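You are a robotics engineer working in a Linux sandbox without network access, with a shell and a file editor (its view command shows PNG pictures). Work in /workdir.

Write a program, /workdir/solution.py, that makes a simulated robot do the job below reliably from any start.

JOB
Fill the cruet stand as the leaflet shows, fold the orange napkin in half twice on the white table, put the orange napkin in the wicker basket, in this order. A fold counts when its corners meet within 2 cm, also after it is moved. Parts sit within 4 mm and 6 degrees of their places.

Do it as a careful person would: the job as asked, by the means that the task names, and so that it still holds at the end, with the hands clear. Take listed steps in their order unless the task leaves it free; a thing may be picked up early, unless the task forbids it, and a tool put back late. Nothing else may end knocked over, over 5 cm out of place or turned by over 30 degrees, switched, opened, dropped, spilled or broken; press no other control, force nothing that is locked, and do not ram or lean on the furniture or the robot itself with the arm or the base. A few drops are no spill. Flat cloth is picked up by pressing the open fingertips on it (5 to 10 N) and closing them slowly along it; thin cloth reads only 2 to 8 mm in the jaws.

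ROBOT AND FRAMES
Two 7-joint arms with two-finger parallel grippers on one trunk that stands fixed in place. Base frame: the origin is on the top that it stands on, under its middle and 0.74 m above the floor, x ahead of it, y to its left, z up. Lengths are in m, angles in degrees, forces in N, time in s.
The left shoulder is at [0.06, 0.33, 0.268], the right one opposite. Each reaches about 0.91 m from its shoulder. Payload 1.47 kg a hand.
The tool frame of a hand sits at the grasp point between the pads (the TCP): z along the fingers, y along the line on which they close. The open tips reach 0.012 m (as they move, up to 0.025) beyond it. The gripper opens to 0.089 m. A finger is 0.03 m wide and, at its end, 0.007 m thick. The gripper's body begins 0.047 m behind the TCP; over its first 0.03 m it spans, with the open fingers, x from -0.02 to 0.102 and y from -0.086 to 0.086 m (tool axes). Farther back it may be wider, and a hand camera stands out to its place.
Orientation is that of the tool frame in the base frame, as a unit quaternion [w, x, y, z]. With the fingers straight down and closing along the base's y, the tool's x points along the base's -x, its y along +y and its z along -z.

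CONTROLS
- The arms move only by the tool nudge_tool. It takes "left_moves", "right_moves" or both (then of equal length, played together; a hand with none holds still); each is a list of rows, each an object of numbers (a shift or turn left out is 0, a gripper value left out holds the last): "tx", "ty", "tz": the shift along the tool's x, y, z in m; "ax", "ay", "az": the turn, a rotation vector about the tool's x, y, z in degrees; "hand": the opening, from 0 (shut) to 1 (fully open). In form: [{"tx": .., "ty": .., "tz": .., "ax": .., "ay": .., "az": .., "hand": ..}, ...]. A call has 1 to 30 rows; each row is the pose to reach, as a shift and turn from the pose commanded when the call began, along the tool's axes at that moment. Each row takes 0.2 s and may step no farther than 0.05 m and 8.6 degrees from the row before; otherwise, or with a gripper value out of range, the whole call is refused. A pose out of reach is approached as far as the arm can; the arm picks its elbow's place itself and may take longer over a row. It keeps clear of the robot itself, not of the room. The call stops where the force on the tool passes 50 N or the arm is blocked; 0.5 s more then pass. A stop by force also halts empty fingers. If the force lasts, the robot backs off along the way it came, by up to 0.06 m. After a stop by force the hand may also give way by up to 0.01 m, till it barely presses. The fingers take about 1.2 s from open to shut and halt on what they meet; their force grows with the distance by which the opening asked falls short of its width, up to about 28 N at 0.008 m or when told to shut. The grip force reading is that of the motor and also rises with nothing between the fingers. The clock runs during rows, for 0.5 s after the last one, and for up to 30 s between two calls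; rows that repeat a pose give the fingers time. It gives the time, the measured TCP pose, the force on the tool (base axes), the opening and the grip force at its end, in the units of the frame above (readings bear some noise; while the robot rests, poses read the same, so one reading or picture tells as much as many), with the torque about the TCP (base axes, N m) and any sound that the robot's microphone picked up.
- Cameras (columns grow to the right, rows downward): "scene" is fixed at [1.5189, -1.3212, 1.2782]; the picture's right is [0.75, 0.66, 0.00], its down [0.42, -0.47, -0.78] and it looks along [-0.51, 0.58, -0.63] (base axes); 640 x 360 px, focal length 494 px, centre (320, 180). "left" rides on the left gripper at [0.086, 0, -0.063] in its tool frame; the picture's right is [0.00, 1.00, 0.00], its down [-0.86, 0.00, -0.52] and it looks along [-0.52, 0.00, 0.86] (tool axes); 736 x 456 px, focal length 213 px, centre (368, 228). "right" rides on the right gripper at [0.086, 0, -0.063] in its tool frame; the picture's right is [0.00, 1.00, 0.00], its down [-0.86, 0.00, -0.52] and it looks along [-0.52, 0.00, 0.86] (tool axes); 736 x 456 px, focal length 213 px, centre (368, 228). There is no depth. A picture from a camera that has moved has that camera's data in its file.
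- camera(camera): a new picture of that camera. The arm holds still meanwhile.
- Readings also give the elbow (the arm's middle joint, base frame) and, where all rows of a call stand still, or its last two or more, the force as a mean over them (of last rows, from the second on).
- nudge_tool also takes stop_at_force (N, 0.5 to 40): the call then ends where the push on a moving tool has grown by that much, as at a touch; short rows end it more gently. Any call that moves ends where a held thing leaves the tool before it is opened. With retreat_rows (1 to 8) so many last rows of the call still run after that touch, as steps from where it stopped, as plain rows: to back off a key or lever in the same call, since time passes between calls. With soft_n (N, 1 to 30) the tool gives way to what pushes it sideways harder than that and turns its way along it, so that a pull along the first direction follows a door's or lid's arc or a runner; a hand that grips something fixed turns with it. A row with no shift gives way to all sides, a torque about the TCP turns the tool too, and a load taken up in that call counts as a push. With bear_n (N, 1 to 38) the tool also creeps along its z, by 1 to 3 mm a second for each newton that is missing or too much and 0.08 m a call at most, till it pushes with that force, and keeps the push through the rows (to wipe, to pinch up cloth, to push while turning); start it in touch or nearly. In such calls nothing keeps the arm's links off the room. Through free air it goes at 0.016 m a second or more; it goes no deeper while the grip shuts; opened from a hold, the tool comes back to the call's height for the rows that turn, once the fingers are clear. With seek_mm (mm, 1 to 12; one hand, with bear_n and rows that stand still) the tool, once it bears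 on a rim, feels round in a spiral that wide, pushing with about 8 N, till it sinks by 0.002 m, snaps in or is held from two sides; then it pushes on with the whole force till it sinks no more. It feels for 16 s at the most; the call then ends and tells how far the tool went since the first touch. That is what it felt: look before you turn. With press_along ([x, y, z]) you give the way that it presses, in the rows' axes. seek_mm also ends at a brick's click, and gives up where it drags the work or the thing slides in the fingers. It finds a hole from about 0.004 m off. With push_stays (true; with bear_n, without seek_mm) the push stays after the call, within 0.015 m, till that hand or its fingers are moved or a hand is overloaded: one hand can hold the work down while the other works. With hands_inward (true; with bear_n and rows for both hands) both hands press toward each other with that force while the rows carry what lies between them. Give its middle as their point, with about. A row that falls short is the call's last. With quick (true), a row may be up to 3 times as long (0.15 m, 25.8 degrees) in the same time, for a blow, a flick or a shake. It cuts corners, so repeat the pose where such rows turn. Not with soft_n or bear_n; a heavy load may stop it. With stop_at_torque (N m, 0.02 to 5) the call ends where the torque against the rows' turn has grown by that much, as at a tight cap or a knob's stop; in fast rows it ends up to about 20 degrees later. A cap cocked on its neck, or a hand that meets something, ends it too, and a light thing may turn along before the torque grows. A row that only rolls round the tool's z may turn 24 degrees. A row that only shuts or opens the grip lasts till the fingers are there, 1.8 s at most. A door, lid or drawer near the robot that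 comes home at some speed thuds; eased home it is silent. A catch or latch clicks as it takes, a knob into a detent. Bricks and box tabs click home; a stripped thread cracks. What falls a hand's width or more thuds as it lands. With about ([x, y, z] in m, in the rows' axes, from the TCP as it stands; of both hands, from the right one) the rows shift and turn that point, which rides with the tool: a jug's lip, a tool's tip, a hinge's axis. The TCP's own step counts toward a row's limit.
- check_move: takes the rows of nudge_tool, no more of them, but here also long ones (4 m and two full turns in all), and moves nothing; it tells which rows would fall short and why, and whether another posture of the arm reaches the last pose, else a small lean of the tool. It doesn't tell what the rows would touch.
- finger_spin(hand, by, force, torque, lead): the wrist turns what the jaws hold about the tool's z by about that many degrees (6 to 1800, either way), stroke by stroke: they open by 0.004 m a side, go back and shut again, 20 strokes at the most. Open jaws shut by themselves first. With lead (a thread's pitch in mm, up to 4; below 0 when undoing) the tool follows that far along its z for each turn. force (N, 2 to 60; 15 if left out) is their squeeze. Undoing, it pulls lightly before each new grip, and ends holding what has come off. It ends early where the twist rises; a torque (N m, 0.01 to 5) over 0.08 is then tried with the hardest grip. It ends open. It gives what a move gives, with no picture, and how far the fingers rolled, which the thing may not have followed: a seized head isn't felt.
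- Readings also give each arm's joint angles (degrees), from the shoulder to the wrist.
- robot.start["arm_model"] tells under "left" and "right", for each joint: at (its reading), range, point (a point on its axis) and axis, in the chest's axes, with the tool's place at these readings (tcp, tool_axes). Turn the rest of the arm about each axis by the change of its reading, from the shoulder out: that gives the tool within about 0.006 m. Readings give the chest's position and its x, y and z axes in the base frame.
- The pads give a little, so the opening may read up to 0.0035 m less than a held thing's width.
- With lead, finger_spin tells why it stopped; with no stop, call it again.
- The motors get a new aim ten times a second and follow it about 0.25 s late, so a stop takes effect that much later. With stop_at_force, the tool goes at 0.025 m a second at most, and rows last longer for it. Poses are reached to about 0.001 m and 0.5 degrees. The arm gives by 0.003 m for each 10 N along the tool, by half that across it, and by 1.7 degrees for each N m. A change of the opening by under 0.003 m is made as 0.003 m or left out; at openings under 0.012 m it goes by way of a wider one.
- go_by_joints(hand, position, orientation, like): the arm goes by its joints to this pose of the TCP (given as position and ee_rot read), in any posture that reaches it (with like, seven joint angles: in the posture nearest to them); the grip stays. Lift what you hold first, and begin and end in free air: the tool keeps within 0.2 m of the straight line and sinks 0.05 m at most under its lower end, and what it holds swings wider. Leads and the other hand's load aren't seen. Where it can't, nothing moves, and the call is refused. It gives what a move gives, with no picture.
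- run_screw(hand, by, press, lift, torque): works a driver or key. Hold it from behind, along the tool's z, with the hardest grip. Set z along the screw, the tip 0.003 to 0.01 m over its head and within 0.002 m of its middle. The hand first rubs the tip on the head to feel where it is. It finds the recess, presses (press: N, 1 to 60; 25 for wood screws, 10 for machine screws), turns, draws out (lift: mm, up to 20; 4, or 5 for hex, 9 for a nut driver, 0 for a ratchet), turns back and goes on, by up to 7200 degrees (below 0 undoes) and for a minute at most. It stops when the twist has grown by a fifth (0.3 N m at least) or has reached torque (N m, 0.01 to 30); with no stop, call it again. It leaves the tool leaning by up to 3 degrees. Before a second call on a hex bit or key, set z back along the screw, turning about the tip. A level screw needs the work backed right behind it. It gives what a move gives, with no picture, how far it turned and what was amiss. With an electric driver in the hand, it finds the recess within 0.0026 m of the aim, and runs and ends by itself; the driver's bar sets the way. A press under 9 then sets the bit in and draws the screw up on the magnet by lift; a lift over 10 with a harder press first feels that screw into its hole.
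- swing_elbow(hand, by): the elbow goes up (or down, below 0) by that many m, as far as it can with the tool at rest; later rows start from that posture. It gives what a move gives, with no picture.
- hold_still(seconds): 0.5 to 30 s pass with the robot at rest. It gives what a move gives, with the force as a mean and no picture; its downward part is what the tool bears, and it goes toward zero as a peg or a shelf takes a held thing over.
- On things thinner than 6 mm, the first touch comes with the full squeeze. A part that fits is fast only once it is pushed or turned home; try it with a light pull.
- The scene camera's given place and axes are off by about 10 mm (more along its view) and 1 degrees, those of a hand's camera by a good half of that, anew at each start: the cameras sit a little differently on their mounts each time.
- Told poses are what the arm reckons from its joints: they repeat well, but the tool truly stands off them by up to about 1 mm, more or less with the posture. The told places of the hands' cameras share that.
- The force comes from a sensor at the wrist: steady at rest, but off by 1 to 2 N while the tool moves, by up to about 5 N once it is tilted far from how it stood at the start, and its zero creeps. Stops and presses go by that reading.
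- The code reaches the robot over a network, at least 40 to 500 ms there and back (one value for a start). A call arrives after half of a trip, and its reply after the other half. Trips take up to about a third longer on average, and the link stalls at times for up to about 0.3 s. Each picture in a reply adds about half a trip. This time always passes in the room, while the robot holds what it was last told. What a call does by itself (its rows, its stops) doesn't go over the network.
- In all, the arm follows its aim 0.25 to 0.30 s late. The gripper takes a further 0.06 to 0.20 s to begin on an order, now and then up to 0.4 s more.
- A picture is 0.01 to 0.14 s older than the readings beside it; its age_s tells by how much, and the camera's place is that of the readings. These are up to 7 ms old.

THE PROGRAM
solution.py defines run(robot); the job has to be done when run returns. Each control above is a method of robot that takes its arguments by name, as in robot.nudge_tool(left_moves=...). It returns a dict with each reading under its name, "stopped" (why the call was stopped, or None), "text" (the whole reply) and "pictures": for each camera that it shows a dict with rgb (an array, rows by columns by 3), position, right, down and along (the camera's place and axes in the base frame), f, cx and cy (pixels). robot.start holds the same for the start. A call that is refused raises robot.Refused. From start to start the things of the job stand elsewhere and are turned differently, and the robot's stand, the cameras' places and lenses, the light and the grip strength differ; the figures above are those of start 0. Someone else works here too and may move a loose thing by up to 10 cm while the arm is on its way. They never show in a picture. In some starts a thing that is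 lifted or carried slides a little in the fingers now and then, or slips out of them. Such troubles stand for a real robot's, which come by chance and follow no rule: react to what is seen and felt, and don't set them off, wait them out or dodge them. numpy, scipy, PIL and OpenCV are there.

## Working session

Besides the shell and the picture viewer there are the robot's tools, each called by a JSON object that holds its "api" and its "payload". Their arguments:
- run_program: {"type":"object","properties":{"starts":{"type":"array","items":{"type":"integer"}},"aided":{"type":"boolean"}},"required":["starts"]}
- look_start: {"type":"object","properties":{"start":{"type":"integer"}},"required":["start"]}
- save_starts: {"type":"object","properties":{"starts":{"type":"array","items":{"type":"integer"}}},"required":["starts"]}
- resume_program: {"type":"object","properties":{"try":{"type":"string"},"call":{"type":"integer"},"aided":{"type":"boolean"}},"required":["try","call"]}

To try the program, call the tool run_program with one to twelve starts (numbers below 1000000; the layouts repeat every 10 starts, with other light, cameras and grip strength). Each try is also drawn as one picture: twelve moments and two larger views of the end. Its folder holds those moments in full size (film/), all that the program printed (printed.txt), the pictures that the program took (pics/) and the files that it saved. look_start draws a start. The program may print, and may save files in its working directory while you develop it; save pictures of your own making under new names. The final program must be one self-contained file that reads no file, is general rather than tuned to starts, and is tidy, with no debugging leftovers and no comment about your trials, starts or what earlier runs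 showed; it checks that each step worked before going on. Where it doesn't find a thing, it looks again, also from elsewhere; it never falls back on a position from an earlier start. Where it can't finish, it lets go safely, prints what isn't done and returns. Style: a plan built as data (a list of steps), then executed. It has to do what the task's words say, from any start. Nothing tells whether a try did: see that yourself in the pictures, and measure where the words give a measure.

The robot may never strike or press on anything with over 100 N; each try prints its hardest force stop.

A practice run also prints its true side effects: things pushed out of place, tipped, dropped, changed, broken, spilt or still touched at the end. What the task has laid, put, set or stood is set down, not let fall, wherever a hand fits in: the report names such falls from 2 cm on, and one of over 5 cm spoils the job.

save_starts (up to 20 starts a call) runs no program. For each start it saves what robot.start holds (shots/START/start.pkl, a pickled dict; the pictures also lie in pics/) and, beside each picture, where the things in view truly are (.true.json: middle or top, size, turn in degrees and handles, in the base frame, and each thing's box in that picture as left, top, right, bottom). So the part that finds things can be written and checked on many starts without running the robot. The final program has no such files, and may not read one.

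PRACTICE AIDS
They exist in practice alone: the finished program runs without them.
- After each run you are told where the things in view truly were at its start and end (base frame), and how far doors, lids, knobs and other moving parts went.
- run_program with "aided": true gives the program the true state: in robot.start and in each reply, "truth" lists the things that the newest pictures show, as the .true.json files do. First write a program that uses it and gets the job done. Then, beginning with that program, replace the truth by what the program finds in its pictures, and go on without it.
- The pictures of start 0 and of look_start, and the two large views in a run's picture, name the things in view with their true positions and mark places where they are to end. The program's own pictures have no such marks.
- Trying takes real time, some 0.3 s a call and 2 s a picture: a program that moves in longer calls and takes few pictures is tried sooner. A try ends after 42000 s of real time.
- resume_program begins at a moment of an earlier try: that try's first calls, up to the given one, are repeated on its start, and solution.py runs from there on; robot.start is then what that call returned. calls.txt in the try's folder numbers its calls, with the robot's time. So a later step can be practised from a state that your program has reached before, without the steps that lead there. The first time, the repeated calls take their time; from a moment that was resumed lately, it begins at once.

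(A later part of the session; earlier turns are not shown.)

```bash
cd /workdir; cat src/d_cruetfind.py src/f_eyes.py src/g_cruets.py
```

```text
# ------------------------------------------------------------------ finding cruets

def cruet_marks(kind, feet, eye):
    """For upright cruets at feet, seen from eye: points on their edges, points just ahead, and painted points."""
    toward = (eye - feet)[:, None]
    distance, front = np.hypot(toward[..., 0], toward[..., 1]), np.arctan2(toward[..., 1], toward[..., 0])
    heights, radii = np.array(kind.outline).T

    def surface(z, radius, angle):
        return feet[:, None] + np.stack(np.broadcast_arrays(
            radius * np.cos(front + angle), radius * np.sin(front + angle), z), -1)

    def flank(z, side):
        radius = np.interp(z, heights, radii)
        slope = (np.interp(z + 1e-4, heights, radii) - radius) / 1e-4
        reach = np.clip((radius - slope * (z - toward[..., 2])) / distance, -0.9, 0.9)
        return surface(z, radius, side * np.arccos(reach))

    z = np.linspace(heights[0], heights[-1] - 0.001, 12)
    edges = [[flank(z + lead / 100, side) for side in (-1, 1)]
             + [surface(top, radius, np.radians(np.linspace(-span, span, 12)) + lead)
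                for top, radius, span in kind.hoops] for lead in (0, 0.02)]
    z, angle = np.repeat(np.linspace(*kind.paint, 4), 3), np.tile([-0.7, 0, 0.7], 4)
    return np.hstack(edges[0]), np.hstack(edges[1]), surface(z, np.interp(z, heights, radii), angle)


def cruet_score(view, cruet, feet, step):
    """How much the picture looks as if the cruet stood at each of the feet: by edges, by colour; and how much shows."""
    eye = view.camera()[0]
    points, ahead, paint = cruet_marks(cruet.kind, feet, eye)
    size = step * view.focal / np.linalg.norm(points.mean((0, 1)) - eye)
    seen = view.sees(points)
    edges = view.contrast(*image_normals(view, points, ahead), float(np.clip(np.round(size * 0.7) / 2, 0.5, 3)))
    light, redness, yellowness = tints(view.at(view.tone, paint))
    off = (np.log(light / cruet.tint[0] + 0.01) / 0.7) ** 2 + np.hypot(
        redness - cruet.tint[1], yellowness - cruet.tint[2]) ** 2 / (0.05 + 0.25 * np.hypot(*cruet.tint[1:])) ** 2
    painted = view.sees(paint)
    return ((edges * seen).sum(1) / (seen.sum(1) + 4), (np.exp(-off / 2) * painted).sum(1) / (painted.sum(1) + 2),
            seen.mean(1))


def find_cruet(views, cruet, centre, reach, floor):
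    """The foot of the cruet standing at height floor within reach of centre, and how sure that is."""
    step = min(0.004, reach / 3)
    while True:
        feet = plane_grid(around(centre, reach + 1e-6), step, floor).reshape(-1, 3)
        edges, colour, shown = np.array([cruet_score(view, cruet, feet, step) for view in views]).transpose(1, 0, 2)
        score = (edges * (0.25 + colour) * shown).sum(0) / (shown.sum(0) + 0.1)
        best = score.argmax()
        centre = feet[best]
        if step < 0.0004:
            return centre, score[best]
        step, reach = step / 2.5, step * 1.6


# ------------------------------------------------------------------ looking

LOOKOUTS = {"left": ((0.55, 0.25), (0.55, 0.5), (0.6, 0.1), (0.42, 0.3)),
            "right": ((0.62, -0.4), (0.6, -0.2), (0.62, -0.55))}


class Eyes:
    """The cameras, and what they have shown of the things that stay on the table."""

    def __init__(self, arms):
        self.arms = arms
        self.mounts = {camera: np.zeros(6) for camera in ("scene", *HANDS)}
        self.stand = self.basket = self.table_edge = None

    def look(self, camera):
        picture = self.arms.call("camera", camera=camera)["pictures"][camera]
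        if camera == "scene":
            return View(picture, self.mounts[camera])
        return View(picture, self.mounts[camera], self.arms.pose(camera), self.arms.opening(camera))

    def look_from(self, hand, tip, side, lean=20):
        """Look with the fingertips at tip and the camera toward side; the lean turns the view straight down."""
        self.arms.rise(hand, min(tip[2], TRAVEL_HEIGHT))
        self.arms.glide({hand: reaching(hand, tip, side, -lean * heading(side))}, FULL_OPENING)
        return self.look(hand)

    def look_down(self, hand, spot, height):
        side = float(np.clip(bearing(np.asarray(spot) - SHOULDER[hand][:2]), -30, 30))
        return self.look_from(hand, [*(spot - 0.04 * heading(side)), height], side)

    def search(self, hand, finder, name):
        """Look from one place after another until finder finds its thing."""
        views = itertools.chain(map(self.look, (hand, "scene")),
                                (self.look_down(hand, np.array(spot), 0.31) for spot in LOOKOUTS[hand]))
        for view in views:
            found = finder(view)
            if found is not None:
                return found
        raise Trouble(f"the {name} is nowhere to be seen")

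    def calibrate(self):
        """Find the stand, and from views of its rings the true mounts of the hands' cameras."""
        arms = self.arms
        arms.follow([{hand: Pose(np.r_[arms.pose(hand).p[:2], 0.36], arms.pose(hand).R) for hand in HANDS}])
        right = arms.pose("right")
        arms.move("right", Pose(np.r_[0.5, right.p[1:]], right.R))
        self.stand = self.search("left", find_stand, "cruet stand")
        self.park("left")
        self._calibrate("right", [((0, 0), 90, 20), ((0.03, 0), 0, 20), ((0, -0.03), -90, 20)])
        self.park("right")
        self._calibrate("left", [((-0.02, 0.12), 90, 0), ((-0.04, 0.15), 0, 0), ((0, 0.15), -90, 20)])
        self.park("left")

    def _calibrate(self, hand, stations):
        for _ in range(3):
            self.mounts[hand][:] = 0
            views = [self.look_from(hand, [*(self.stand[:2] + offset), 0.21], side, lean)
                     for offset, side, lean in stations]
            rough = find_stand(views[1])
            if rough is not None:
                self.stand, share = fit_lines(views, stand_lines, rough, (8, 6, 4, 2.5, 1.5, 1.5), calibrate=True)
                if share > 0.75:
                    return
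            self.stand = self.search(hand, find_stand, "cruet stand")
        raise Trouble(f"the {hand} camera does not show the stand's rings clearly")

    def park(self, hand):
        y = max(self.stand[1] + 0.42, 0.3) if hand == "left" else min(self.stand[1] - 0.25, -0.3)
        self.arms.rise(hand, TRAVEL_HEIGHT)
        self.arms.glide({hand: reaching(hand, [0.5, y, 0.28], 0)})

    def follow_stand(self, view):
        """Measure the stand afresh; returns whether it still stands where it stood."""
        place, share = fit_lines([view], stand_lines, self.stand, (3, 2, 1.5))
        if share < 0.3:
            place = self.search("left", find_stand, "cruet stand")
        moved, self.stand = np.linalg.norm(place[:2] - self.stand[:2]), place
        return moved < 0.004


def detour(start, goal, clearance, enough):
    """A point to go by, so that the way from start to goal keeps clear of things; and the room that it leaves."""
    share = np.linspace(0, 1, 11)[:, None]
    enough = min(enough, clearance(start), clearance(goal))
    best = None
    for dx, dy, turn in itertools.product(*[np.arange(-0.15, 0.16, 0.03)] * 2, (0.5, 0, 1)[:2 * len(start) - 3]):
        via = start + (goal - start) * [0.5, 0.5, turn][:len(start)] + [dx, dy, 0][:len(start)]
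        room = min(map(clearance, np.vstack([start + (via - start) * share, via + (goal - via) * share])))
        cost = (np.linalg.norm((via - start)[:2]) + np.linalg.norm((goal - via)[:2]) - 20 * min(room, enough)
                + 0.01 * (np.hypot(dx, dy) + abs(turn - 0.5)))
        if best is None or cost < best[0]:
            best = cost, via, room
    return best[1:]


# ------------------------------------------------------------------ filling the stand

SURE = 0.12                  # the score from which a cruet counts as seen
CARRY_HEIGHT = 0.045         # a carried cruet's foot clears the rings and the basket, and no more


class Cruets:
    """Takes the cruets from the tray to their rings, with the right hand."""

    hand = "right"

    def __init__(self, arms, eyes):
        self.arms, self.eyes = arms, eyes
        self.feet = {}
        self.seated = []

    def ring(self, cruet, front=0.0):
        x, y, _ = RINGS[cruet.ring]
        return placed(np.array([x + front, y, BOARD_TOP]), self.eyes.stand)

    def survey(self):
        """Find every cruet that is not in the stand yet."""
        missing = [cruet for cruet in LEAFLET if cruet not in self.seated]
        beside = self.eyes.stand[:2] + [0.19, -0.26]
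        for spot, reach in ((beside, 0.22), (beside + [0, 0.18], 0.28), (beside - [0, 0.12], 0.28)):
            views = [self.eyes.look_from(self.hand, [spot[0], spot[1] - 0.07, 0.2], -90),
                     self.eyes.look_from(self.hand, [spot[0] + 0.03, spot[1], 0.2], 0)]
            for cruet in list(missing):
                foot, score = find_cruet(views, cruet, spot, reach, TRAY_FLOOR)
                if score > SURE:
                    self.feet[cruet] = foot
                    missing.remove(cruet)
            if not missing:
                return
        raise Trouble("not found standing: " + ", ".join(cruet.name for cruet in missing))

    def put_in_stand(self, cruet):
        for _ in range(6):
            try:
                grip = self._pick(cruet)
                if grip is not None:
                    self._seat(cruet, self._carry(cruet, *grip))
                    if self._leave(cruet):
                        return
            except Slipped:
                self.arms.grip([self.hand], cruet.kind.grasp_width + 0.025)
                self.feet[cruet] = np.r_[(self.arms.pose(self.hand).p + PAD * self.arms.pose(self.hand).R[:, 2])[:2],
                                         TRAY_FLOOR]
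                self.arms.rise(self.hand, cruet.kind.height + 0.03)
        raise Trouble(f"the {cruet.name} did not get into its ring")

    def _grasp(self, kind, foot):
        side = bearing(foot - SHOULDER[self.hand])
        for lean in range(0, 40, 2):
            R = attitude(side, -lean * heading(side))
            pose = Pose(foot + UP * kind.grasp - PAD * R[:, 2], R)
            if within_reach(self.hand, pose) and within_reach(self.hand, shifted(pose, UP * 0.06)):
                return pose
        raise Trouble("a cruet stands out of reach")

    def _pick(self, cruet):
        """Grasp and lift the cruet; returns its foot and the hand's pose as it stood, or None to try anew."""
        arms, hand, kind = self.arms, self.hand, cruet.kind
        expected = self.feet[cruet]
        grasp = self._grasp(kind, expected)
        arms.rise(hand, TRAVEL_HEIGHT)
        high = reaching(hand, np.r_[expected[:2], TRAVEL_HEIGHT], *side_and_lean(grasp.R))
        arms.glide({hand: high}, kind.grasp_width + 0.026)
        arms.move(hand, shifted(grasp, UP * 0.062))
        above = self.eyes.look(hand)
        foot, score = find_cruet([above], cruet, expected, 0.13, expected[2])
        if score < SURE:
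            self.survey()
            return None
        self.feet[cruet] = foot
        if np.linalg.norm(foot - expected) > 0.012:
            return None
        grasp = self._grasp(kind, foot)
        if arms.move(hand, shifted(grasp, UP * 0.05), grasp, step=0.01, stop_at_force=5):
            return None
        close = self.eyes.look(hand)
        if find_cruet([close], cruet, foot, 0.003, foot[2])[1] < SURE:
            return None
        foot = max((find_cruet([above, close], cruet, foot, 0.004, floor) for floor in (0.0, TRAY_FLOOR)),
                   key=lambda found: found[1] + 2 * found[0][2])[0]
        arms.move(hand, self._grasp(kind, foot))
        arms.grip([hand], 0.0)
        grasp = arms.pose(hand)
        if abs(arms.opening(hand) - kind.grasp_width) > 0.006:
            raise Slipped("the fingers missed")
        foot = foot + grasp.R[:, 1] * ((grasp.p - foot) @ grasp.R[:, 1])
        arms.move(hand, shifted(grasp, UP * (CARRY_HEIGHT - foot[2])), step=0.01)
        self._check_hold(kind)
        return foot, grasp

    def _check_hold(self, kind):
        if self.arms.opening(self.hand) < kind.grasp_width - 0.008:
            raise Slipped("the fingers are empty")

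    def _carry(self, cruet, foot, grasp):
        """Carry the cruet to its ring; returns the function that gives the hand's pose for a place of its foot."""
        turn = spin(wrap(self.eyes.stand[2] - side_and_lean(grasp.R)[0]))

        def hold(place, height):
            return Pose(np.r_[place[:2], height] + turn @ (grasp.p - foot), turn @ grasp.R)

        others = [(*self.feet[c][:2], c.kind.radius) for c in self.feet if c != cruet and c not in self.seated]
        others += [(*self.ring(c)[:2], c.kind.radius) for c in self.seated]
        others = np.array(others + [(*post[:2], 0.005) for post in placed(HANDLE, self.eyes.stand)])

        def clearance(place):
            return (np.linalg.norm(others[:, :2] - place, axis=1) - others[:, 2]).min() - cruet.kind.radius

        start = foot[:2]
        for _ in range(3):
            entry = self.ring(cruet, 0.06)[:2]
            via, _ = detour(start, entry, clearance, 0.03)
            self.arms.move(self.hand, hold(via, CARRY_HEIGHT), hold(entry, CARRY_HEIGHT), step=0.025)
            self._check_hold(cruet.kind)
            if self.eyes.follow_stand(self.eyes.look(self.hand)):
                return hold
            start = entry
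        raise Trouble("the stand does not stay in its place")

    def _seat(self, cruet, hold):
        """Lower the cruet into its ring; where it lands on the rim, feel which side bears and shift away."""
        arms, hand = self.arms, self.hand
        aim = self.ring(cruet)[:2]
        arms.move(hand, hold(aim, CARRY_HEIGHT), step=0.02)
        for _ in range(10):
            arms.move(hand, hold(aim, RING_TOP + 0.008), step=0.01)
            self._check_hold(cruet.kind)
            unloaded = arms.wrench(hand)
            arms.move(hand, hold(aim, BOARD_TOP - 0.005), step=0.01, stop_at_force=3)
            height = arms.pose(hand).p[2] - hold(aim, 0.0).p[2]
            if height < (BOARD_TOP + RING_TOP) / 2:
                return
            arms.call("nudge_tool", **{hand + "_moves": [{}] * 4}, bear_n=3, push_stays=True)
            force, torque = arms.wrench(hand) - unloaded
            torque -= np.cross(np.r_[aim, RING_TOP] - arms.pose(hand).p, force)
            arms.move(hand, shifted(arms.pose(hand), UP * 0.005))
            aim = aim - 0.0015 * unit(np.array([-torque[1], torque[0]]))
        raise Trouble(f"the {cruet.name} does not go into its ring")

    def _leave(self, cruet):
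        """Let go and rise; returns whether the cruet is seen standing in its ring."""
        self.arms.grip([self.hand], cruet.kind.grasp_width + 0.014)
        self.arms.rise(self.hand, cruet.kind.height + BOARD_TOP + 0.02)
        if find_cruet([self.eyes.look(self.hand)], cruet, self.ring(cruet), 0.002, BOARD_TOP)[1] < 0.7 * SURE:
            self.feet[cruet] = self.ring(cruet)
            return False
        self.seated.append(cruet)
        del self.feet[cruet]
        return True
```

```bash
cd /workdir; cat src/e_clothfind.py src/h_fingers.py
```

```text
# ------------------------------------------------------------------ finding the napkin

def orange(view):
    return (view.light > 0.3) & (view.redness > 0.11) & (view.redness > 1.25 * view.yellowness)


def spot_napkin(view):
    """Roughly where the napkin's middle is, or None."""
    step = 0.004
    grid = plane_grid(WORK_AREA, step)
    mask = ((view.at(orange(view), grid) > 0.4) & view.sees(grid)).astype(np.uint8)
    mask = cv2.morphologyEx(mask, cv2.MORPH_CLOSE, np.ones((7, 7), np.uint8))
    mask = cv2.morphologyEx(mask, cv2.MORPH_OPEN, np.ones((19, 19), np.uint8))
    count, labels, stats, _ = cv2.connectedComponentsWithStats(mask)
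    if count < 2:
        return None
    return grid[labels == 1 + stats[1:, cv2.CC_STAT_AREA].argmax()][:, :2].mean(0)


def napkin_rim(view, near, in_basket=False):
    """The outline of the napkin that covers near, and which of its points are true edges, not the end of the view."""
    step = 0.001
    grid = plane_grid(around(near, 0.34), step, 0.008 if in_basket else 0.002)
    seen = view.sees(grid)
    if in_basket:
        cloth, gap = orange(view), 19
    else:
        cloth, gap = view.warmth > np.clip(0.5 * ndimage.maximum_filter(view.warmth, 3), 0.055, 0.16), 7
    mask = ((view.at(cloth & (view.light > 0.25), grid) > 0.5) & seen).astype(np.uint8)
    mask = cv2.morphologyEx(mask, cv2.MORPH_CLOSE, np.ones((gap, gap), np.uint8))
    mask = ndimage.binary_fill_holes(mask).astype(np.uint8)
    count, labels = cv2.connectedComponents(cv2.morphologyEx(mask, cv2.MORPH_OPEN, np.ones((3, 3), np.uint8)))
    votes = np.bincount(labels[view.at(orange(view), grid) > 0.5], minlength=count + 1)[1:]
    if votes.max() * step ** 2 < 0.004:
        return None, None
    contours = cv2.findContours((labels == 1 + votes.argmax()).astype(np.uint8), cv2.RETR_EXTERNAL,
                                cv2.CHAIN_APPROX_NONE)[0]
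    columns, rows = max(contours, key=len)[:, 0].T
    return grid[rows, columns, :2], ndimage.binary_erosion(seen, iterations=5)[rows, columns]


class Cloth:
    """The napkin's outline, with its sides named as seen along the bearing nearest to facing."""

    def __init__(self, rim, facing):
        self.rim = rim
        turn = cv2.minAreaRect((rim * 1000).astype(np.float32))[2]
        self.turn = facing + (turn - facing + 45) % 90 - 45
        self.axes = spin(self.turn)[:2, :2]
        local = rim @ self.axes
        self.middle = self.axes @ (local.max(0) + local.min(0)) / 2
        self.size = np.ptp(local, axis=0)

    def corner(self, ahead, left):
        """The corner that lies ahead (1) or behind (-1), and left (1) or right (-1)."""
        outward = self.axes * [ahead, left]
        local = self.rim @ outward
        tip = local[local.sum(1).argmax()]
        near = local[np.abs(local - tip).max(1) < 0.012]
        return outward @ (near.max(0) + 0.0003)


def find_table_edge(view):
    """The y at which the white table ends on the left, or None."""
    grid = plane_grid((0.3, 0.8, 0.1, 0.95), 0.003)
    on_table = view.at((view.light > 0.5) & (view.redness > -0.04) | (view.warmth > 0.1) & (view.light > 0.25), grid)
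    seen = view.sees(grid)
    share = (on_table * seen).sum(1) / np.maximum(seen.sum(1), 1)
    shows = seen.sum(1) > 20
    beyond = np.flatnonzero(shows & (share < 0.3) & (np.cumsum(shows & (share > 0.7)) > 20))
    return grid[beyond[0], 0, 1] if len(beyond) else None


# ------------------------------------------------------------------ handling cloth

# A pinch sets one finger on the cloth (depth in from the hem) and the other on the table (outside it).
# The hand is rolled till the load on the two, from -1 (all on the inner) to 1 (all on the outer), lies
# within balance. The outer finger then sweeps the hem up against the inner one, pressing with bear.
Pinch = namedtuple("Pinch", "depth outside thickness dig bear balance follow reads")
SINGLE_HEM = Pinch(0.045, 0.007, 0.001, 0.0, 6, (-0.35, 0.35), 1.0, (0.0012, 0.006))
DOUBLE_HEM = Pinch(0.044, 0.008, 0.0013, 0.001, 6, (-0.55, 0.45), 1.0, (0.003, 0.008))
WHOLE_FOLD = Pinch(0.075, 0.0135, 0.0005, 0.0, 8, (-0.6, -0.2), 0.7, (0.003, 0.03))


class Fingers:
    """Slides, pinches and lays cloth."""

    def __init__(self, arms):
        self.arms = arms

    def slide(self, hand, places):
        """Press on the cloth and lead it through places, each its middle's x, y and the hand's side."""
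        def over(place, height):
            return at_tip(np.r_[place[:2], height], attitude(place[2]))

        arms = self.arms
        arms.glide({hand: reaching(hand, np.r_[places[0][:2], 0.16], places[0][2])}, 0.07)
        arms.move(hand, over(places[0], 0.06), over(places[0], 0.025))
        arms.move(hand, over(places[0], 0.0), step=0.008)
        arms.call("nudge_tool", **{hand + "_moves": [{}] * 4}, bear_n=5)
        for here, there in zip(places, places[1:]):
            height = tip_of(arms.pose(hand))[2]
            count = max(1, int(abs(there[2] - here[2]) / 4))
            arms.move(hand, *[over(here + (there - here) * k / count, height) for k in range(1, count + 1)],
                      step=0.02, bear_n=5)
        arms.rise(hand, 0.12)

    def poise(self, pinch, hems, inward, side):
        """Bring the hands over their places at the hems; returns their poses as a function of height."""
        opening = pinch.depth + pinch.outside
        middles = {hand: hem + inward * (pinch.depth - opening / 2) for hand, hem in hems.items()}
        roll = -inward * np.degrees(np.arctan(pinch.thickness / (opening + FINGER_END)))

        def at(height):
            return {hand: reaching(hand, np.r_[middle, height], side, roll, True) for hand, middle in middles.items()}

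        if max(np.linalg.norm(self.arms.pose(hand).p[:2] - middles[hand]) for hand in hems) > 0.04 or \
                max(abs(wrap(side_and_lean(self.arms.pose(hand).R)[0] - side)) for hand in hems) > 20:
            self.arms.glide({hand: reaching(hand, np.r_[middle, TRAVEL_HEIGHT], side)
                             for hand, middle in middles.items()}, opening)
        self.arms.follow([at(0.06)], step=0.03, opening=opening)
        return at

    def pinch(self, pinch, at, inward):
        """Take up the hems; returns whether each hand holds as much cloth as it should."""
        arms, opening, hands = self.arms, pinch.depth + pinch.outside, list(at(0.03))
        arms.follow([at(0.032)], step=0.03)
        if any(abs(arms.opening(hand) - opening) > 0.002 for hand in hands):
            arms.grip(hands, opening)
        arms.follow([at(0.008 + pinch.thickness + finger_reach(opening) - TIP)], step=0.008)
        self._level(pinch, hands, inward)
        arms.call("nudge_tool", **{hand + "_moves": self._sweep(pinch, hand, inward) for hand in hands},
                  bear_n=pinch.bear)
        ease = [{"tz": -rise, "hand": 0.0} for rise in (0.002, 0.004, 0.005, 0.005, 0.006, 0.006)]
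        arms.call("nudge_tool", **{hand + "_moves": ease for hand in hands})
        return all(pinch.reads[0] <= arms.opening(hand) <= pinch.reads[1] for hand in hands)

    def _level(self, pinch, hands, inward):
        arms, opening = self.arms, pinch.depth + pinch.outside
        unloaded = {hand: arms.wrench(hand) for hand in hands}
        rolls = dict.fromkeys(hands, 0.0)
        for attempt in range(10):
            moves = {hand + "_moves": [{"ax": rolls[hand]}] * (4 if attempt else 6) for hand in hands}
            arms.call("nudge_tool", **moves, bear_n=pinch.bear, push_stays=True)
            for hand in hands:
                R = arms.pose(hand).R
                force, torque = arms.wrench(hand) - unloaded[hand]
                torque -= np.cross(R[:, 2] * finger_reach(opening), force)
                sense = np.sign(R[:2, 1] @ inward)
                balance = sense * (torque @ R[:, 0]) / max(force[2], 2) / (opening / 2 + 0.003)
                good = balance <= pinch.balance[1] and (balance >= pinch.balance[0] or attempt >= 5)
                error = np.clip(balance - np.mean(pinch.balance), -1, 1)
                rolls[hand] = 0.0 if good else float(sense * error * 0.035 / (opening + FINGER_END))
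            if not any(rolls.values()):
                return

    def _sweep(self, pinch, hand, inward):
        """Rows that shut the hand while its inner fingertip stays put and the outer one stays on the table."""
        R, start = self.arms.pose(hand).R, self.arms.opening(hand)
        sense = np.sign(R[:2, 1] @ inward)
        drop = max(0.0, np.tan(np.radians(-inward @ side_and_lean(R)[1]))) * (
            pinch.depth + pinch.outside + FINGER_END)

        def fingertip(opening):
            return np.array([0, sense * opening / 2, pinch.follow * finger_reach(opening)])

        def dig(opening):
            return pinch.dig * np.clip((start - 0.01 - opening) / 0.015, 0, 1)

        def slope(opening):
            return np.degrees(np.arctan((drop + dig(opening)) / (opening + FINGER_END)))

        rows = []
        for opening in np.linspace(start, 0, max(5, int(start / 0.005)) + 1)[1:]:
            roll = -sense * (slope(max(opening, 0.02)) - slope(start))
            x, y, z = fingertip(start) - Rotation.from_euler("x", roll, degrees=True).apply(fingertip(opening))
            rows.append({"tx": x, "ty": y, "tz": z - dig(opening), "ax": roll,
                         "hand": max(opening, 0.014) / FULL_OPENING if opening else 0.0})
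        return rows + rows[-1:] * 3

    def spread(self, hands, forward, opening):
        """Open the hands so that the rear finger stays put and the other one pushes the hem forward."""
        moves = {}
        for hand in hands:
            R, rows = self.arms.pose(hand).R, []
            for width in np.linspace(0.004, opening, 6)[1:]:
                x, y, z = R.T @ np.r_[forward * width / 2, abs(R[2, 1]) * width / 2]
                rows.append({"tx": x, "ty": y, "tz": z, "hand": max(width, 0.014) / FULL_OPENING})
            moves[hand + "_moves"] = rows + rows[-1:] * 2
        self.arms.call("nudge_tool", **moves)

    def stroke(self, hands, way, rise=0.03):
        """Move the hands level by way, then up."""
        poses = {hand: self.arms.pose(hand) for hand in hands}
        self.arms.release([{hand: shifted(pose, np.r_[way, z]) for hand, pose in poses.items()} for z in (0, rise)],
                          step=0.008)

    def lay_over(self, ends, forward, side, height, short, stroke, slack=0.0):
        """Lift the pinched hems and lay them over, so that they come to lie at ends."""
        arms = self.arms
        starts = {hand: tip_of(arms.pose(hand))[:2] for hand in ends}
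        inward = {"left": heading(side) * -slack, "right": heading(side) * slack}

        def at(places, ahead, z):
            return {hand: reaching(hand, np.r_[place + forward * ahead + inward[hand], z], side)
                    for hand, place in places.items()}

        arms.follow([at(starts, 0, 0.04)], step=0.008)
        arms.follow([at(starts, 0.015, 0.08), at(starts, 0.06, 0.14)], step=0.02)
        arms.follow([at(ends, -back, back - 0.033) for back in (0.16, 0.12, 0.085)], step=0.02)
        last = {hand: shifted(pose, np.r_[-forward * (short + 0.02), 0])
                for hand, pose in at(ends, 0.02, height).items()}
        arms.follow([at(ends, -0.06, 0.03), last], step=0.01)
        self.spread(ends, forward, 0.03)
        self.stroke(ends, forward * stroke)
        arms.release([at(ends, -0.08, 0.17)], step=0.03)
```

```bash
cd /workdir; cat src/i_napkin.py src/j_plan.py; cat dev/hooks2.py dev/build.sh
```

```text
# ------------------------------------------------------------------ the napkin

INSET = 0.065                # how far from its corners the napkin is taken for the first fold


def rectangle(half, place):
    """Points round the edge of a rectangle."""
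    along, edge = np.linspace(-1, 1, 13), np.ones(13)
    points = np.vstack([np.c_[along, edge], np.c_[along, -edge], np.c_[edge, along], np.c_[-edge, along]])
    return points * half @ spin(place[2])[:2, :2].T + place[:2]


def room_for(half, place, obstacles):
    """How far a rectangle at place keeps from the points obstacles."""
    return box_distance((obstacles - place[:2]) @ spin(place[2])[:2, :2], half).min()


class Napkin:
    """Folds the napkin and puts it away; the left hand does all but the first fold alone."""

    hand = "left"

    def __init__(self, arms, eyes):
        self.arms, self.eyes, self.fingers = arms, eyes, Fingers(arms)
        self.middle, self.facing = None, 0.0

    def see(self, height=0.22):
        """Look down on the napkin; returns it as a Cloth."""
        eyes = self.eyes
        for attempt in range(5):
            if self.middle is None:
                self.middle = eyes.search(self.hand, spot_napkin, "napkin")
            view = eyes.look_down(self.hand, self.middle, min(0.33, height + 0.03 * attempt))
            rim, true_edge = napkin_rim(view, self.middle)
            if rim is None:
                self.middle = None
                continue
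            cloth = Cloth(rim, self.facing)
            self.middle, self.facing = cloth.middle, cloth.turn
            eyes.table_edge = eyes.table_edge or find_table_edge(view)
            if true_edge.all():
                return cloth
        raise Trouble("the napkin does not show as a whole")

    def see_basket(self):
        eyes = self.eyes
        for _ in range(3):
            if eyes.basket is not None:
                spot = eyes.basket[:2] + [-0.05, 0.08]
                eyes.basket = find_basket(eyes.look_down(self.hand, spot, 0.24))
                if eyes.basket is not None:
                    return eyes.basket
            eyes.basket = eyes.search(self.hand, find_basket, "basket")
        raise Trouble("the basket does not show clearly")

    def obstacles(self):
        eyes = self.eyes
        return np.vstack([rectangle(BASKET_HALF, eyes.basket), rectangle(BOARD_HALF, eyes.stand),
                          SHOULDER["left"][:2] + 0.07 * np.array([heading(a) for a in range(0, 360, 15)]),
                          np.c_[np.linspace(0, 0.9, 60), np.full(60, eyes.table_edge + 0.005)]])

    def bring(self, cloth, goal, height=0.22):
        """Slide the napkin to goal (its middle's x, y and its turn); returns it as it then lies."""
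        obstacles = self.obstacles()
        for _ in range(4):
            start = np.r_[cloth.middle, cloth.turn]
            if np.linalg.norm((goal - start) * [1, 1, 0.003]) < 0.012:
                return cloth
            via, _ = detour(start, goal, lambda place: room_for(cloth.size / 2, place, obstacles), 0.03)
            offset = [0, 0, -10 - (start[2] + goal[2]) / 2]
            self.fingers.slide(self.hand, [start + offset, via + offset, goal + offset])
            self.middle, self.facing = goal[:2], goal[2]
            cloth = self.see(height)
        raise Trouble("the napkin does not slide to where it is needed")

    def take(self, pinch, cloth, hems, inward, side):
        """Pinch up the hems, if the napkin still lies as cloth; returns whether they are held."""
        fingers = self.fingers
        at = fingers.poise(pinch, hems, inward, side)
        rim, true_edge = napkin_rim(self.eyes.look(self.hand), cloth.middle)
        near = [] if rim is None else rim[true_edge & (np.linalg.norm(rim - hems[self.hand], axis=1) < 0.1)]
        if len(near) < 30 or np.percentile(KDTree(cloth.rim).query(near)[0], 70) > 0.01:
            return False
        if fingers.pinch(pinch, at, inward):
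            return True
        fingers.spread(hems, -inward, 0.03)
        fingers.stroke(hems, -inward * 0.025)
        return False

    def _bench(self):
        """The place for the first fold: clear of things, and within easy reach of both hands."""
        eyes, left, right = self.eyes, SHOULDER["left"][:2], SHOULDER["right"][:2]
        half = np.full(2, NAPKIN_HALF)
        basket, stand = rectangle(BASKET_HALF, eyes.basket), rectangle(BOARD_HALF, eyes.stand)
        best = None
        for place in map(np.array, itertools.product(
                np.arange(0.35, 0.5, 0.005), np.arange(eyes.table_edge - 0.4, eyes.table_edge - 0.2, 0.005),
                range(-35, 1, 5))):
            h = NAPKIN_HALF
            left_grip, right_grip, right_end, *outermost = place[:2] + np.array([
                (0.019 - h, h - INSET), (0.019 - h, INSET - h), (h + 0.02, INSET - h),
                (0.019 - h, h - INSET + 0.11), (h, h - INSET + 0.11), (-h, h + 0.01)]) @ spin(place[2])[:2, :2].T
            room = room_for(half, place, basket)
            beyond = np.linalg.norm(np.vstack([basket, stand]) - right_end, axis=1).min()
            slack = [room - 0.024, room_for(half, place, stand) - 0.03, room_for(half, place, left[None]) - 0.11,
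                     eyes.table_edge - 0.025 - max(y for _, y in outermost), np.linalg.norm(right_grip - left) - 0.16,
                     beyond - 0.033]
            stretch = np.linalg.norm(right_end - right)
            cost = (100 * np.maximum(np.negative(slack), 0).sum() + 2 * max(0, 0.035 - room)
                    + 6 * max(0, 0.044 - beyond)
                    + 10 * max(0, 0.255 - np.linalg.norm(left_grip - left))
                    + 2 * max(0, right_grip[1] - left[1])
                    + max(stretch, 0.62) + 5 * max(0, stretch - 0.76)
                    + 1.5 * max(np.linalg.norm(right_grip - right), 0.69)
                    + 0.02 * np.linalg.norm(place[:2] - self.middle) + 0.0003 * abs(place[2]))
            if best is None or cost < best[0]:
                best = cost, place
        return best[1]

    def fold_once(self):
        """Lay the near hem over onto the far one, with both hands."""
        arms, eyes = self.arms, self.eyes
        eyes.park("right")
        self.see_basket()
        for _ in range(4):
            cloth = self.see(0.28)
            if eyes.table_edge is None:
                eyes.table_edge = eyes.search(self.hand, find_table_edge, "table's edge")
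            cloth = self.bring(cloth, self._bench(), 0.26)
            near_right, near_left, far_right, far_left = (cloth.corner(a, b) for a in (-1, 1) for b in (-1, 1))
            side = bearing(near_left - near_right + far_left - far_right)
            forward, across = heading(side - 90), heading(side)
            hems = {"left": near_left - INSET * across, "right": near_right + INSET * across}
            far = {"left": far_left + (far_right - far_left) * INSET / (2 * NAPKIN_HALF) - 0.004 * forward,
                   "right": far_right + (far_left - far_right) * INSET / (2 * NAPKIN_HALF) + 0.002 * forward}
            if arms.pose("right").p[1] < -0.25:
                arms.glide({"right": reaching("right", [0.5, -0.2, 0.31], 90)})
            if self.take(SINGLE_HEM, cloth, hems, forward, side):
                break
            self._clear_right_hand()
        else:
            raise Trouble("the napkin's hem could not be picked up")
        grips = {hand: tip_of(arms.pose(hand))[:2] for hand in HANDS}
        ends = {hand: grips[hand] + forward * ((far[hand] - grips[hand]) @ forward) - 0.012 * across
                for hand in HANDS}
        self.fingers.lay_over(ends, forward, side, 0.006, 0.036, 0.036, slack=0.004)
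        self._clear_right_hand()
        self.middle = self.middle + forward * NAPKIN_HALF / 2
        self._check_size(self.see(), (NAPKIN_HALF, 2 * NAPKIN_HALF))

    def _clear_right_hand(self):
        self.arms.rise("right", 0.24)
        self.eyes.park("right")

    def _check_size(self, cloth, size):
        self.cloth = cloth
        if np.abs(cloth.size - size - 0.008).max() > 0.025:
            raise Trouble("the folded napkin measures %.0f by %.0f cm" % tuple(100 * cloth.size))

    def fold_again(self):
        """Lay the left end over onto the right one."""
        cloth, hand = self.cloth, self.hand
        for _ in range(4):
            cloth = self.bring(cloth, np.array([0.44, self.eyes.table_edge - 0.325, 0.0]))
            ahead = cloth.axes[:, 0]
            start, end = cloth.corner(1, 1) - 0.004 * ahead, cloth.corner(1, -1) - cloth.axes @ [0.006, -0.002]
            forward = unit(end - start)
            side = bearing(forward) + 90
            hem = start + 0.085 * unit(cloth.corner(-1, 1) - start)
            if self.take(DOUBLE_HEM, cloth, {hand: hem}, forward, side):
                break
            cloth = self.see()
        else:
            raise Trouble("the napkin's end could not be picked up")
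        end = end + heading(side) * ((hem - start) @ heading(side) + 0.003)
        self.fingers.lay_over({hand: end}, forward, side, 0.008, 0.038, 0.025)
        self.middle = self.middle + forward * NAPKIN_HALF / 2
        self._check_size(self.see(0.17), (NAPKIN_HALF, NAPKIN_HALF))

    def put_in_basket(self):
        """Turn the last crease toward the basket, take the napkin by it and draw it in over the rim."""
        arms, hand, cloth = self.arms, self.hand, self.cloth
        for _ in range(4):
            basket = self.see_basket()
            forward = heading(basket[2] - 90)
            cloth = self.bring(self.see(0.17), np.r_[basket[:2] - 0.265 * forward, basket[2] + 180], 0.17)
            side = basket[2]
            offset = -0.045 * heading(side)
            along = (cloth.rim - cloth.middle - offset) @ spin(side)[:2, :2]
            hem = cloth.middle + offset - forward * along[np.abs(along[:, 0]) < 0.03, 1].min()
            if self.take(WHOLE_FOLD, cloth, {hand: hem}, -forward, side):
                break
        else:
            raise Trouble("the folded napkin could not be picked up")
        grip = tip_of(arms.pose(hand))[:2]
        end = basket[:2] + forward * (0.097 - WHOLE_FOLD.depth) + offset

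        def at(place, ahead, height):
            return reaching(hand, np.r_[place + forward * ahead, height], side)

        arms.move(hand, at(grip, 0, 0.04), step=0.008)
        arms.move(hand, at(grip, 0.01, 0.075), at(grip, 0.09, 0.075), at(end, -0.06, 0.075), step=0.012)
        arms.move(hand, at(end, -0.02, 0.045), at(end, 0, 0.018), step=0.01)
        self.fingers.spread([hand], forward, 0.036)
        rim, _ = napkin_rim(self.eyes.look_down(hand, basket[:2], 0.2), basket[:2], in_basket=True)
        if rim is None or box_distance((rim - basket[:2]) @ spin(basket[2])[:2, :2], BASKET_HALF).max() > 0.005:
            raise Trouble("the napkin does not lie inside the basket")


# ------------------------------------------------------------------ the plan

Step = namedtuple("Step", "what action arguments", defaults=[()])


def make_plan(arms):
    eyes = Eyes(arms)
    cruets, napkin = Cruets(arms, eyes), Napkin(arms, eyes)
    return [Step("find the cruet stand", eyes.calibrate),
            Step("find the cruets", cruets.survey),
            *[Step(f"put the {cruet.name} in its ring", cruets.put_in_stand, (cruet,)) for cruet in LEAFLET],
            Step("fold the napkin in half", napkin.fold_once),
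            Step("fold the napkin in half again", napkin.fold_again),
            Step("put the napkin in the basket", napkin.put_in_basket)]


def let_go(arms):
    """Set down whatever the hands still hold, and lift them clear."""
    for hand in HANDS:
        try:
            if arms.state[hand + "_finger_force"] > 8:
                now = arms.pose(hand)
                arms.move(hand, shifted(now, -UP * max(0.0, tip_of(now)[2] - 0.01)), step=0.01, stop_at_force=3)
                arms.grip([hand], arms.opening(hand) + 0.02)
            arms.rise(hand, TRAVEL_HEIGHT)
        except Trouble as trouble:
            print(f"The {hand} hand could not be taken clear: {trouble}")


def run(robot):
    arms = Arms(robot)
    plan = make_plan(arms)
    for number, step in enumerate(plan):
        try:
            step.action(*step.arguments)
        except Trouble as trouble:
            print(f"Could not {step.what}: {trouble}")
            print("Not done: " + "; ".join(later.what for later in plan[number:]))
            break
    else:
        print("The stand is filled, and the napkin lies folded in the basket.")
    let_go(arms)


# ---- development hooks (never part of the final program)
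import pickle, sys, time, json, traceback
LOG=open('log.txt','w',buffering=1)
def log(*a): print(*a,file=LOG)
TRUTH={}; NPIC=[0]; NCALL=[0]; IX=[]; OUT=[]
_SKIP={'_logged','call','follow','move','look','release','<module>','run','wrapped','look_from','<genexpr>','<listcomp>','_run','grip'}
def TAG():
    f=sys._getframe(1); n=[]
    while f and f.f_code.co_name!='run':
        if f.f_code.co_name not in _SKIP: n.append(f.f_code.co_name+(':'+f.f_locals['cruet'].name.split()[0] if f.f_code.co_name=='put_in_stand' else ''))
        f=f.f_back
    return '/'.join(n[::-1])
_call=Arms.call
def _logged(self,control,**a):
    r=_call(self,control,**a); NCALL[0]+=1
    for t in r.get('truth') or []: TRUTH[t['name']]=t
    if control=='camera':
        p=dict(r['pictures'][a['camera']]); n=f"v{NPIC[0]:03d}"; NPIC[0]+=1
        p['png']=cv2.imencode('.png',p.pop('rgb'))[1]
        pickle.dump({'pic':p,'cam':a['camera'],'tag':TAG(),'truth':r.get('truth'),'mount':EYES[0].mounts[a['camera']].copy() if EYES else None,'st':{k:v for k,v in self.state.items() if k.startswith(('left_','right_','time'))}},open(n+'.pkl','wb'))
        log(NCALL[0],'pic',n,a['camera'],TAG())
    else:
        hs=[h for h in HANDS if h+'_moves' in a or a.get('hand')==h]
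        log(NCALL[0],f"{self.state['time_s']:.1f}",TAG(),control[:5] if control[0]!='n' else '',{k:v for k,v in a.items() if 'moves' not in k} or '',*[f"{h[0].upper()}{len(a.get(h+'_moves',[]))} {self.state[h+'_position']} F{self.state[h+'_wrist_force']} M{self.state[h+'_torque']} o{self.state[h+'_opening']} g{self.state[h+'_finger_force']} J{self.state[h+'_joint angles']}" for h in hs],r['stopped'] or '',{k:v for k,v in r.items() if 'sound' in k} or '')
    return r
Arms.call=_logged
EYES=[]
def after(cls,name):
    def deco(fn):
        old=getattr(cls,name)
        def wrapped(self,*a,**k):
            try: r=old(self,*a,**k)
            except Trouble as e: log('## TROUBLE',name,e); fn(self,e,*a,**k); raise
            fn(self,r,*a,**k); return r
        setattr(cls,name,wrapped)
    return deco
_f=lambda v: '(%d,%d,%d)'%tuple(np.round(1000*v)) if len(v)>2 and abs(v[2])>0.006 else '(%d,%d)'%tuple(np.round(1000*np.asarray(v[:2])))
def say(*a): log('##',*a); OUT.append(' '.join(map(str,a)))
def tr(name): return next((t for n,t in TRUTH.items() if name in n),None)
@after(Eyes,'__init__')
def _(s,r,*a): EYES.append(s)
@after(Eyes,'calibrate')
def _(s,r):
    t=tr('cruet stand'); log('## mounts',{k:(v*1000).round(1).tolist() for k,v in s.mounts.items()},s.stand,t and _f(s.stand[:2]-t['centre'][:2]))
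@after(Cruets,'_pick')
def _(s,r,c):
    t=tr(c.name)
    if r is None or isinstance(r,Trouble): say(c.name[:5],'pick:',r)
    elif t: log('## pick',c.name,_f(r[0][:2]-t['centre'][:2]),r[0][2])
@after(Cruets,'_seat')
def _(s,r,c,hold):
    n=NCALL[0]-SEAT[0]
    if n>3: say(c.name[:5],'rim x%d'%((n-3)//4))
SEAT=[0]
@after(Cruets,'_carry')
def _(s,r,c,*a):
    SEAT[0]=NCALL[0]; t=tr('cruet stand')
    if isinstance(r,Trouble): say(c.name[:5],'carry:',r)
    elif t: log('## stand',_f(s.eyes.stand[:2]-t['centre'][:2]),round(s.eyes.stand[2]-t['yaw']+90,1),'held',_f(np.array(tr(c.name)['centre'][:2])-s.ring(c,0.06)[:2]),tr(c.name)['tilt'])
@after(Cruets,'_leave')
def _(s,r,c):
    if r is not True: say(c.name[:5],'leave:',r)
def own():
    t=tr('orange napkin')
    if not t: return None
    C=np.array(t['own_corners'])
    if not IX: IX.extend(int(np.argmax((C-C.mean(0))[:,:2]@np.array(d))) for d in [(-1,-1),(-1,1),(1,-1),(1,1)])
    return C[IX]
@after(Napkin,'see')
def _(s,r,*a):
    n=own()
    if n is not None and not isinstance(r,Trouble): log('## see',r.middle.round(3),round(r.turn,1),r.size.round(3),[_f(r.corner(x,y)-n[np.argmin(np.linalg.norm(n[:,:2]-r.corner(x,y),axis=1)),:2]) for x in (-1,1) for y in (-1,1)],'edge',s.eyes.table_edge,'own',n.tolist())
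@after(Napkin,'_bench')
def _(s,r): log('## bench',r)
@after(Fingers,'pinch')
def _(s,r,p,at,inward): say('o',*['%.1f'%(1000*s.arms.opening(h)) for h in at(0.03)],'' if r is True else 'BAD')
@after(Napkin,'fold_once')
def _(s,r):
    n=own()
    if n is not None and hasattr(s,'cloth'): say('F1 R',_f((n[0]-n[2])@spin(s.cloth.turn)),'L',_f((n[1]-n[3])@spin(s.cloth.turn)),'|')
def tell(name):
    n=own()
    if n is not None: n=n[[2,0,1,3]]; say(name,*[_f(v-n[0]) for v in n[1:]],'MAX',int(1000*max(np.linalg.norm(a-b) for a in n for b in n)),'z',int(1000*tr('orange napkin')['top_z']),'|')
@after(Napkin,'fold_again')
def _(s,r): tell('F2')
@after(Napkin,'put_in_basket')
def _(s,r): tell('BASKET')
_run=run
def run(robot):
    try: _run(robot)
    except Exception: print(traceback.format_exc()[-900:])
    print(*OUT)
#!/bin/sh
# build.sh [extra dev files] ; with no argument the clean program
cd /workdir; cat src/[a-j]_*.py "$@" > solution.py; python -m py_compile solution.py
```

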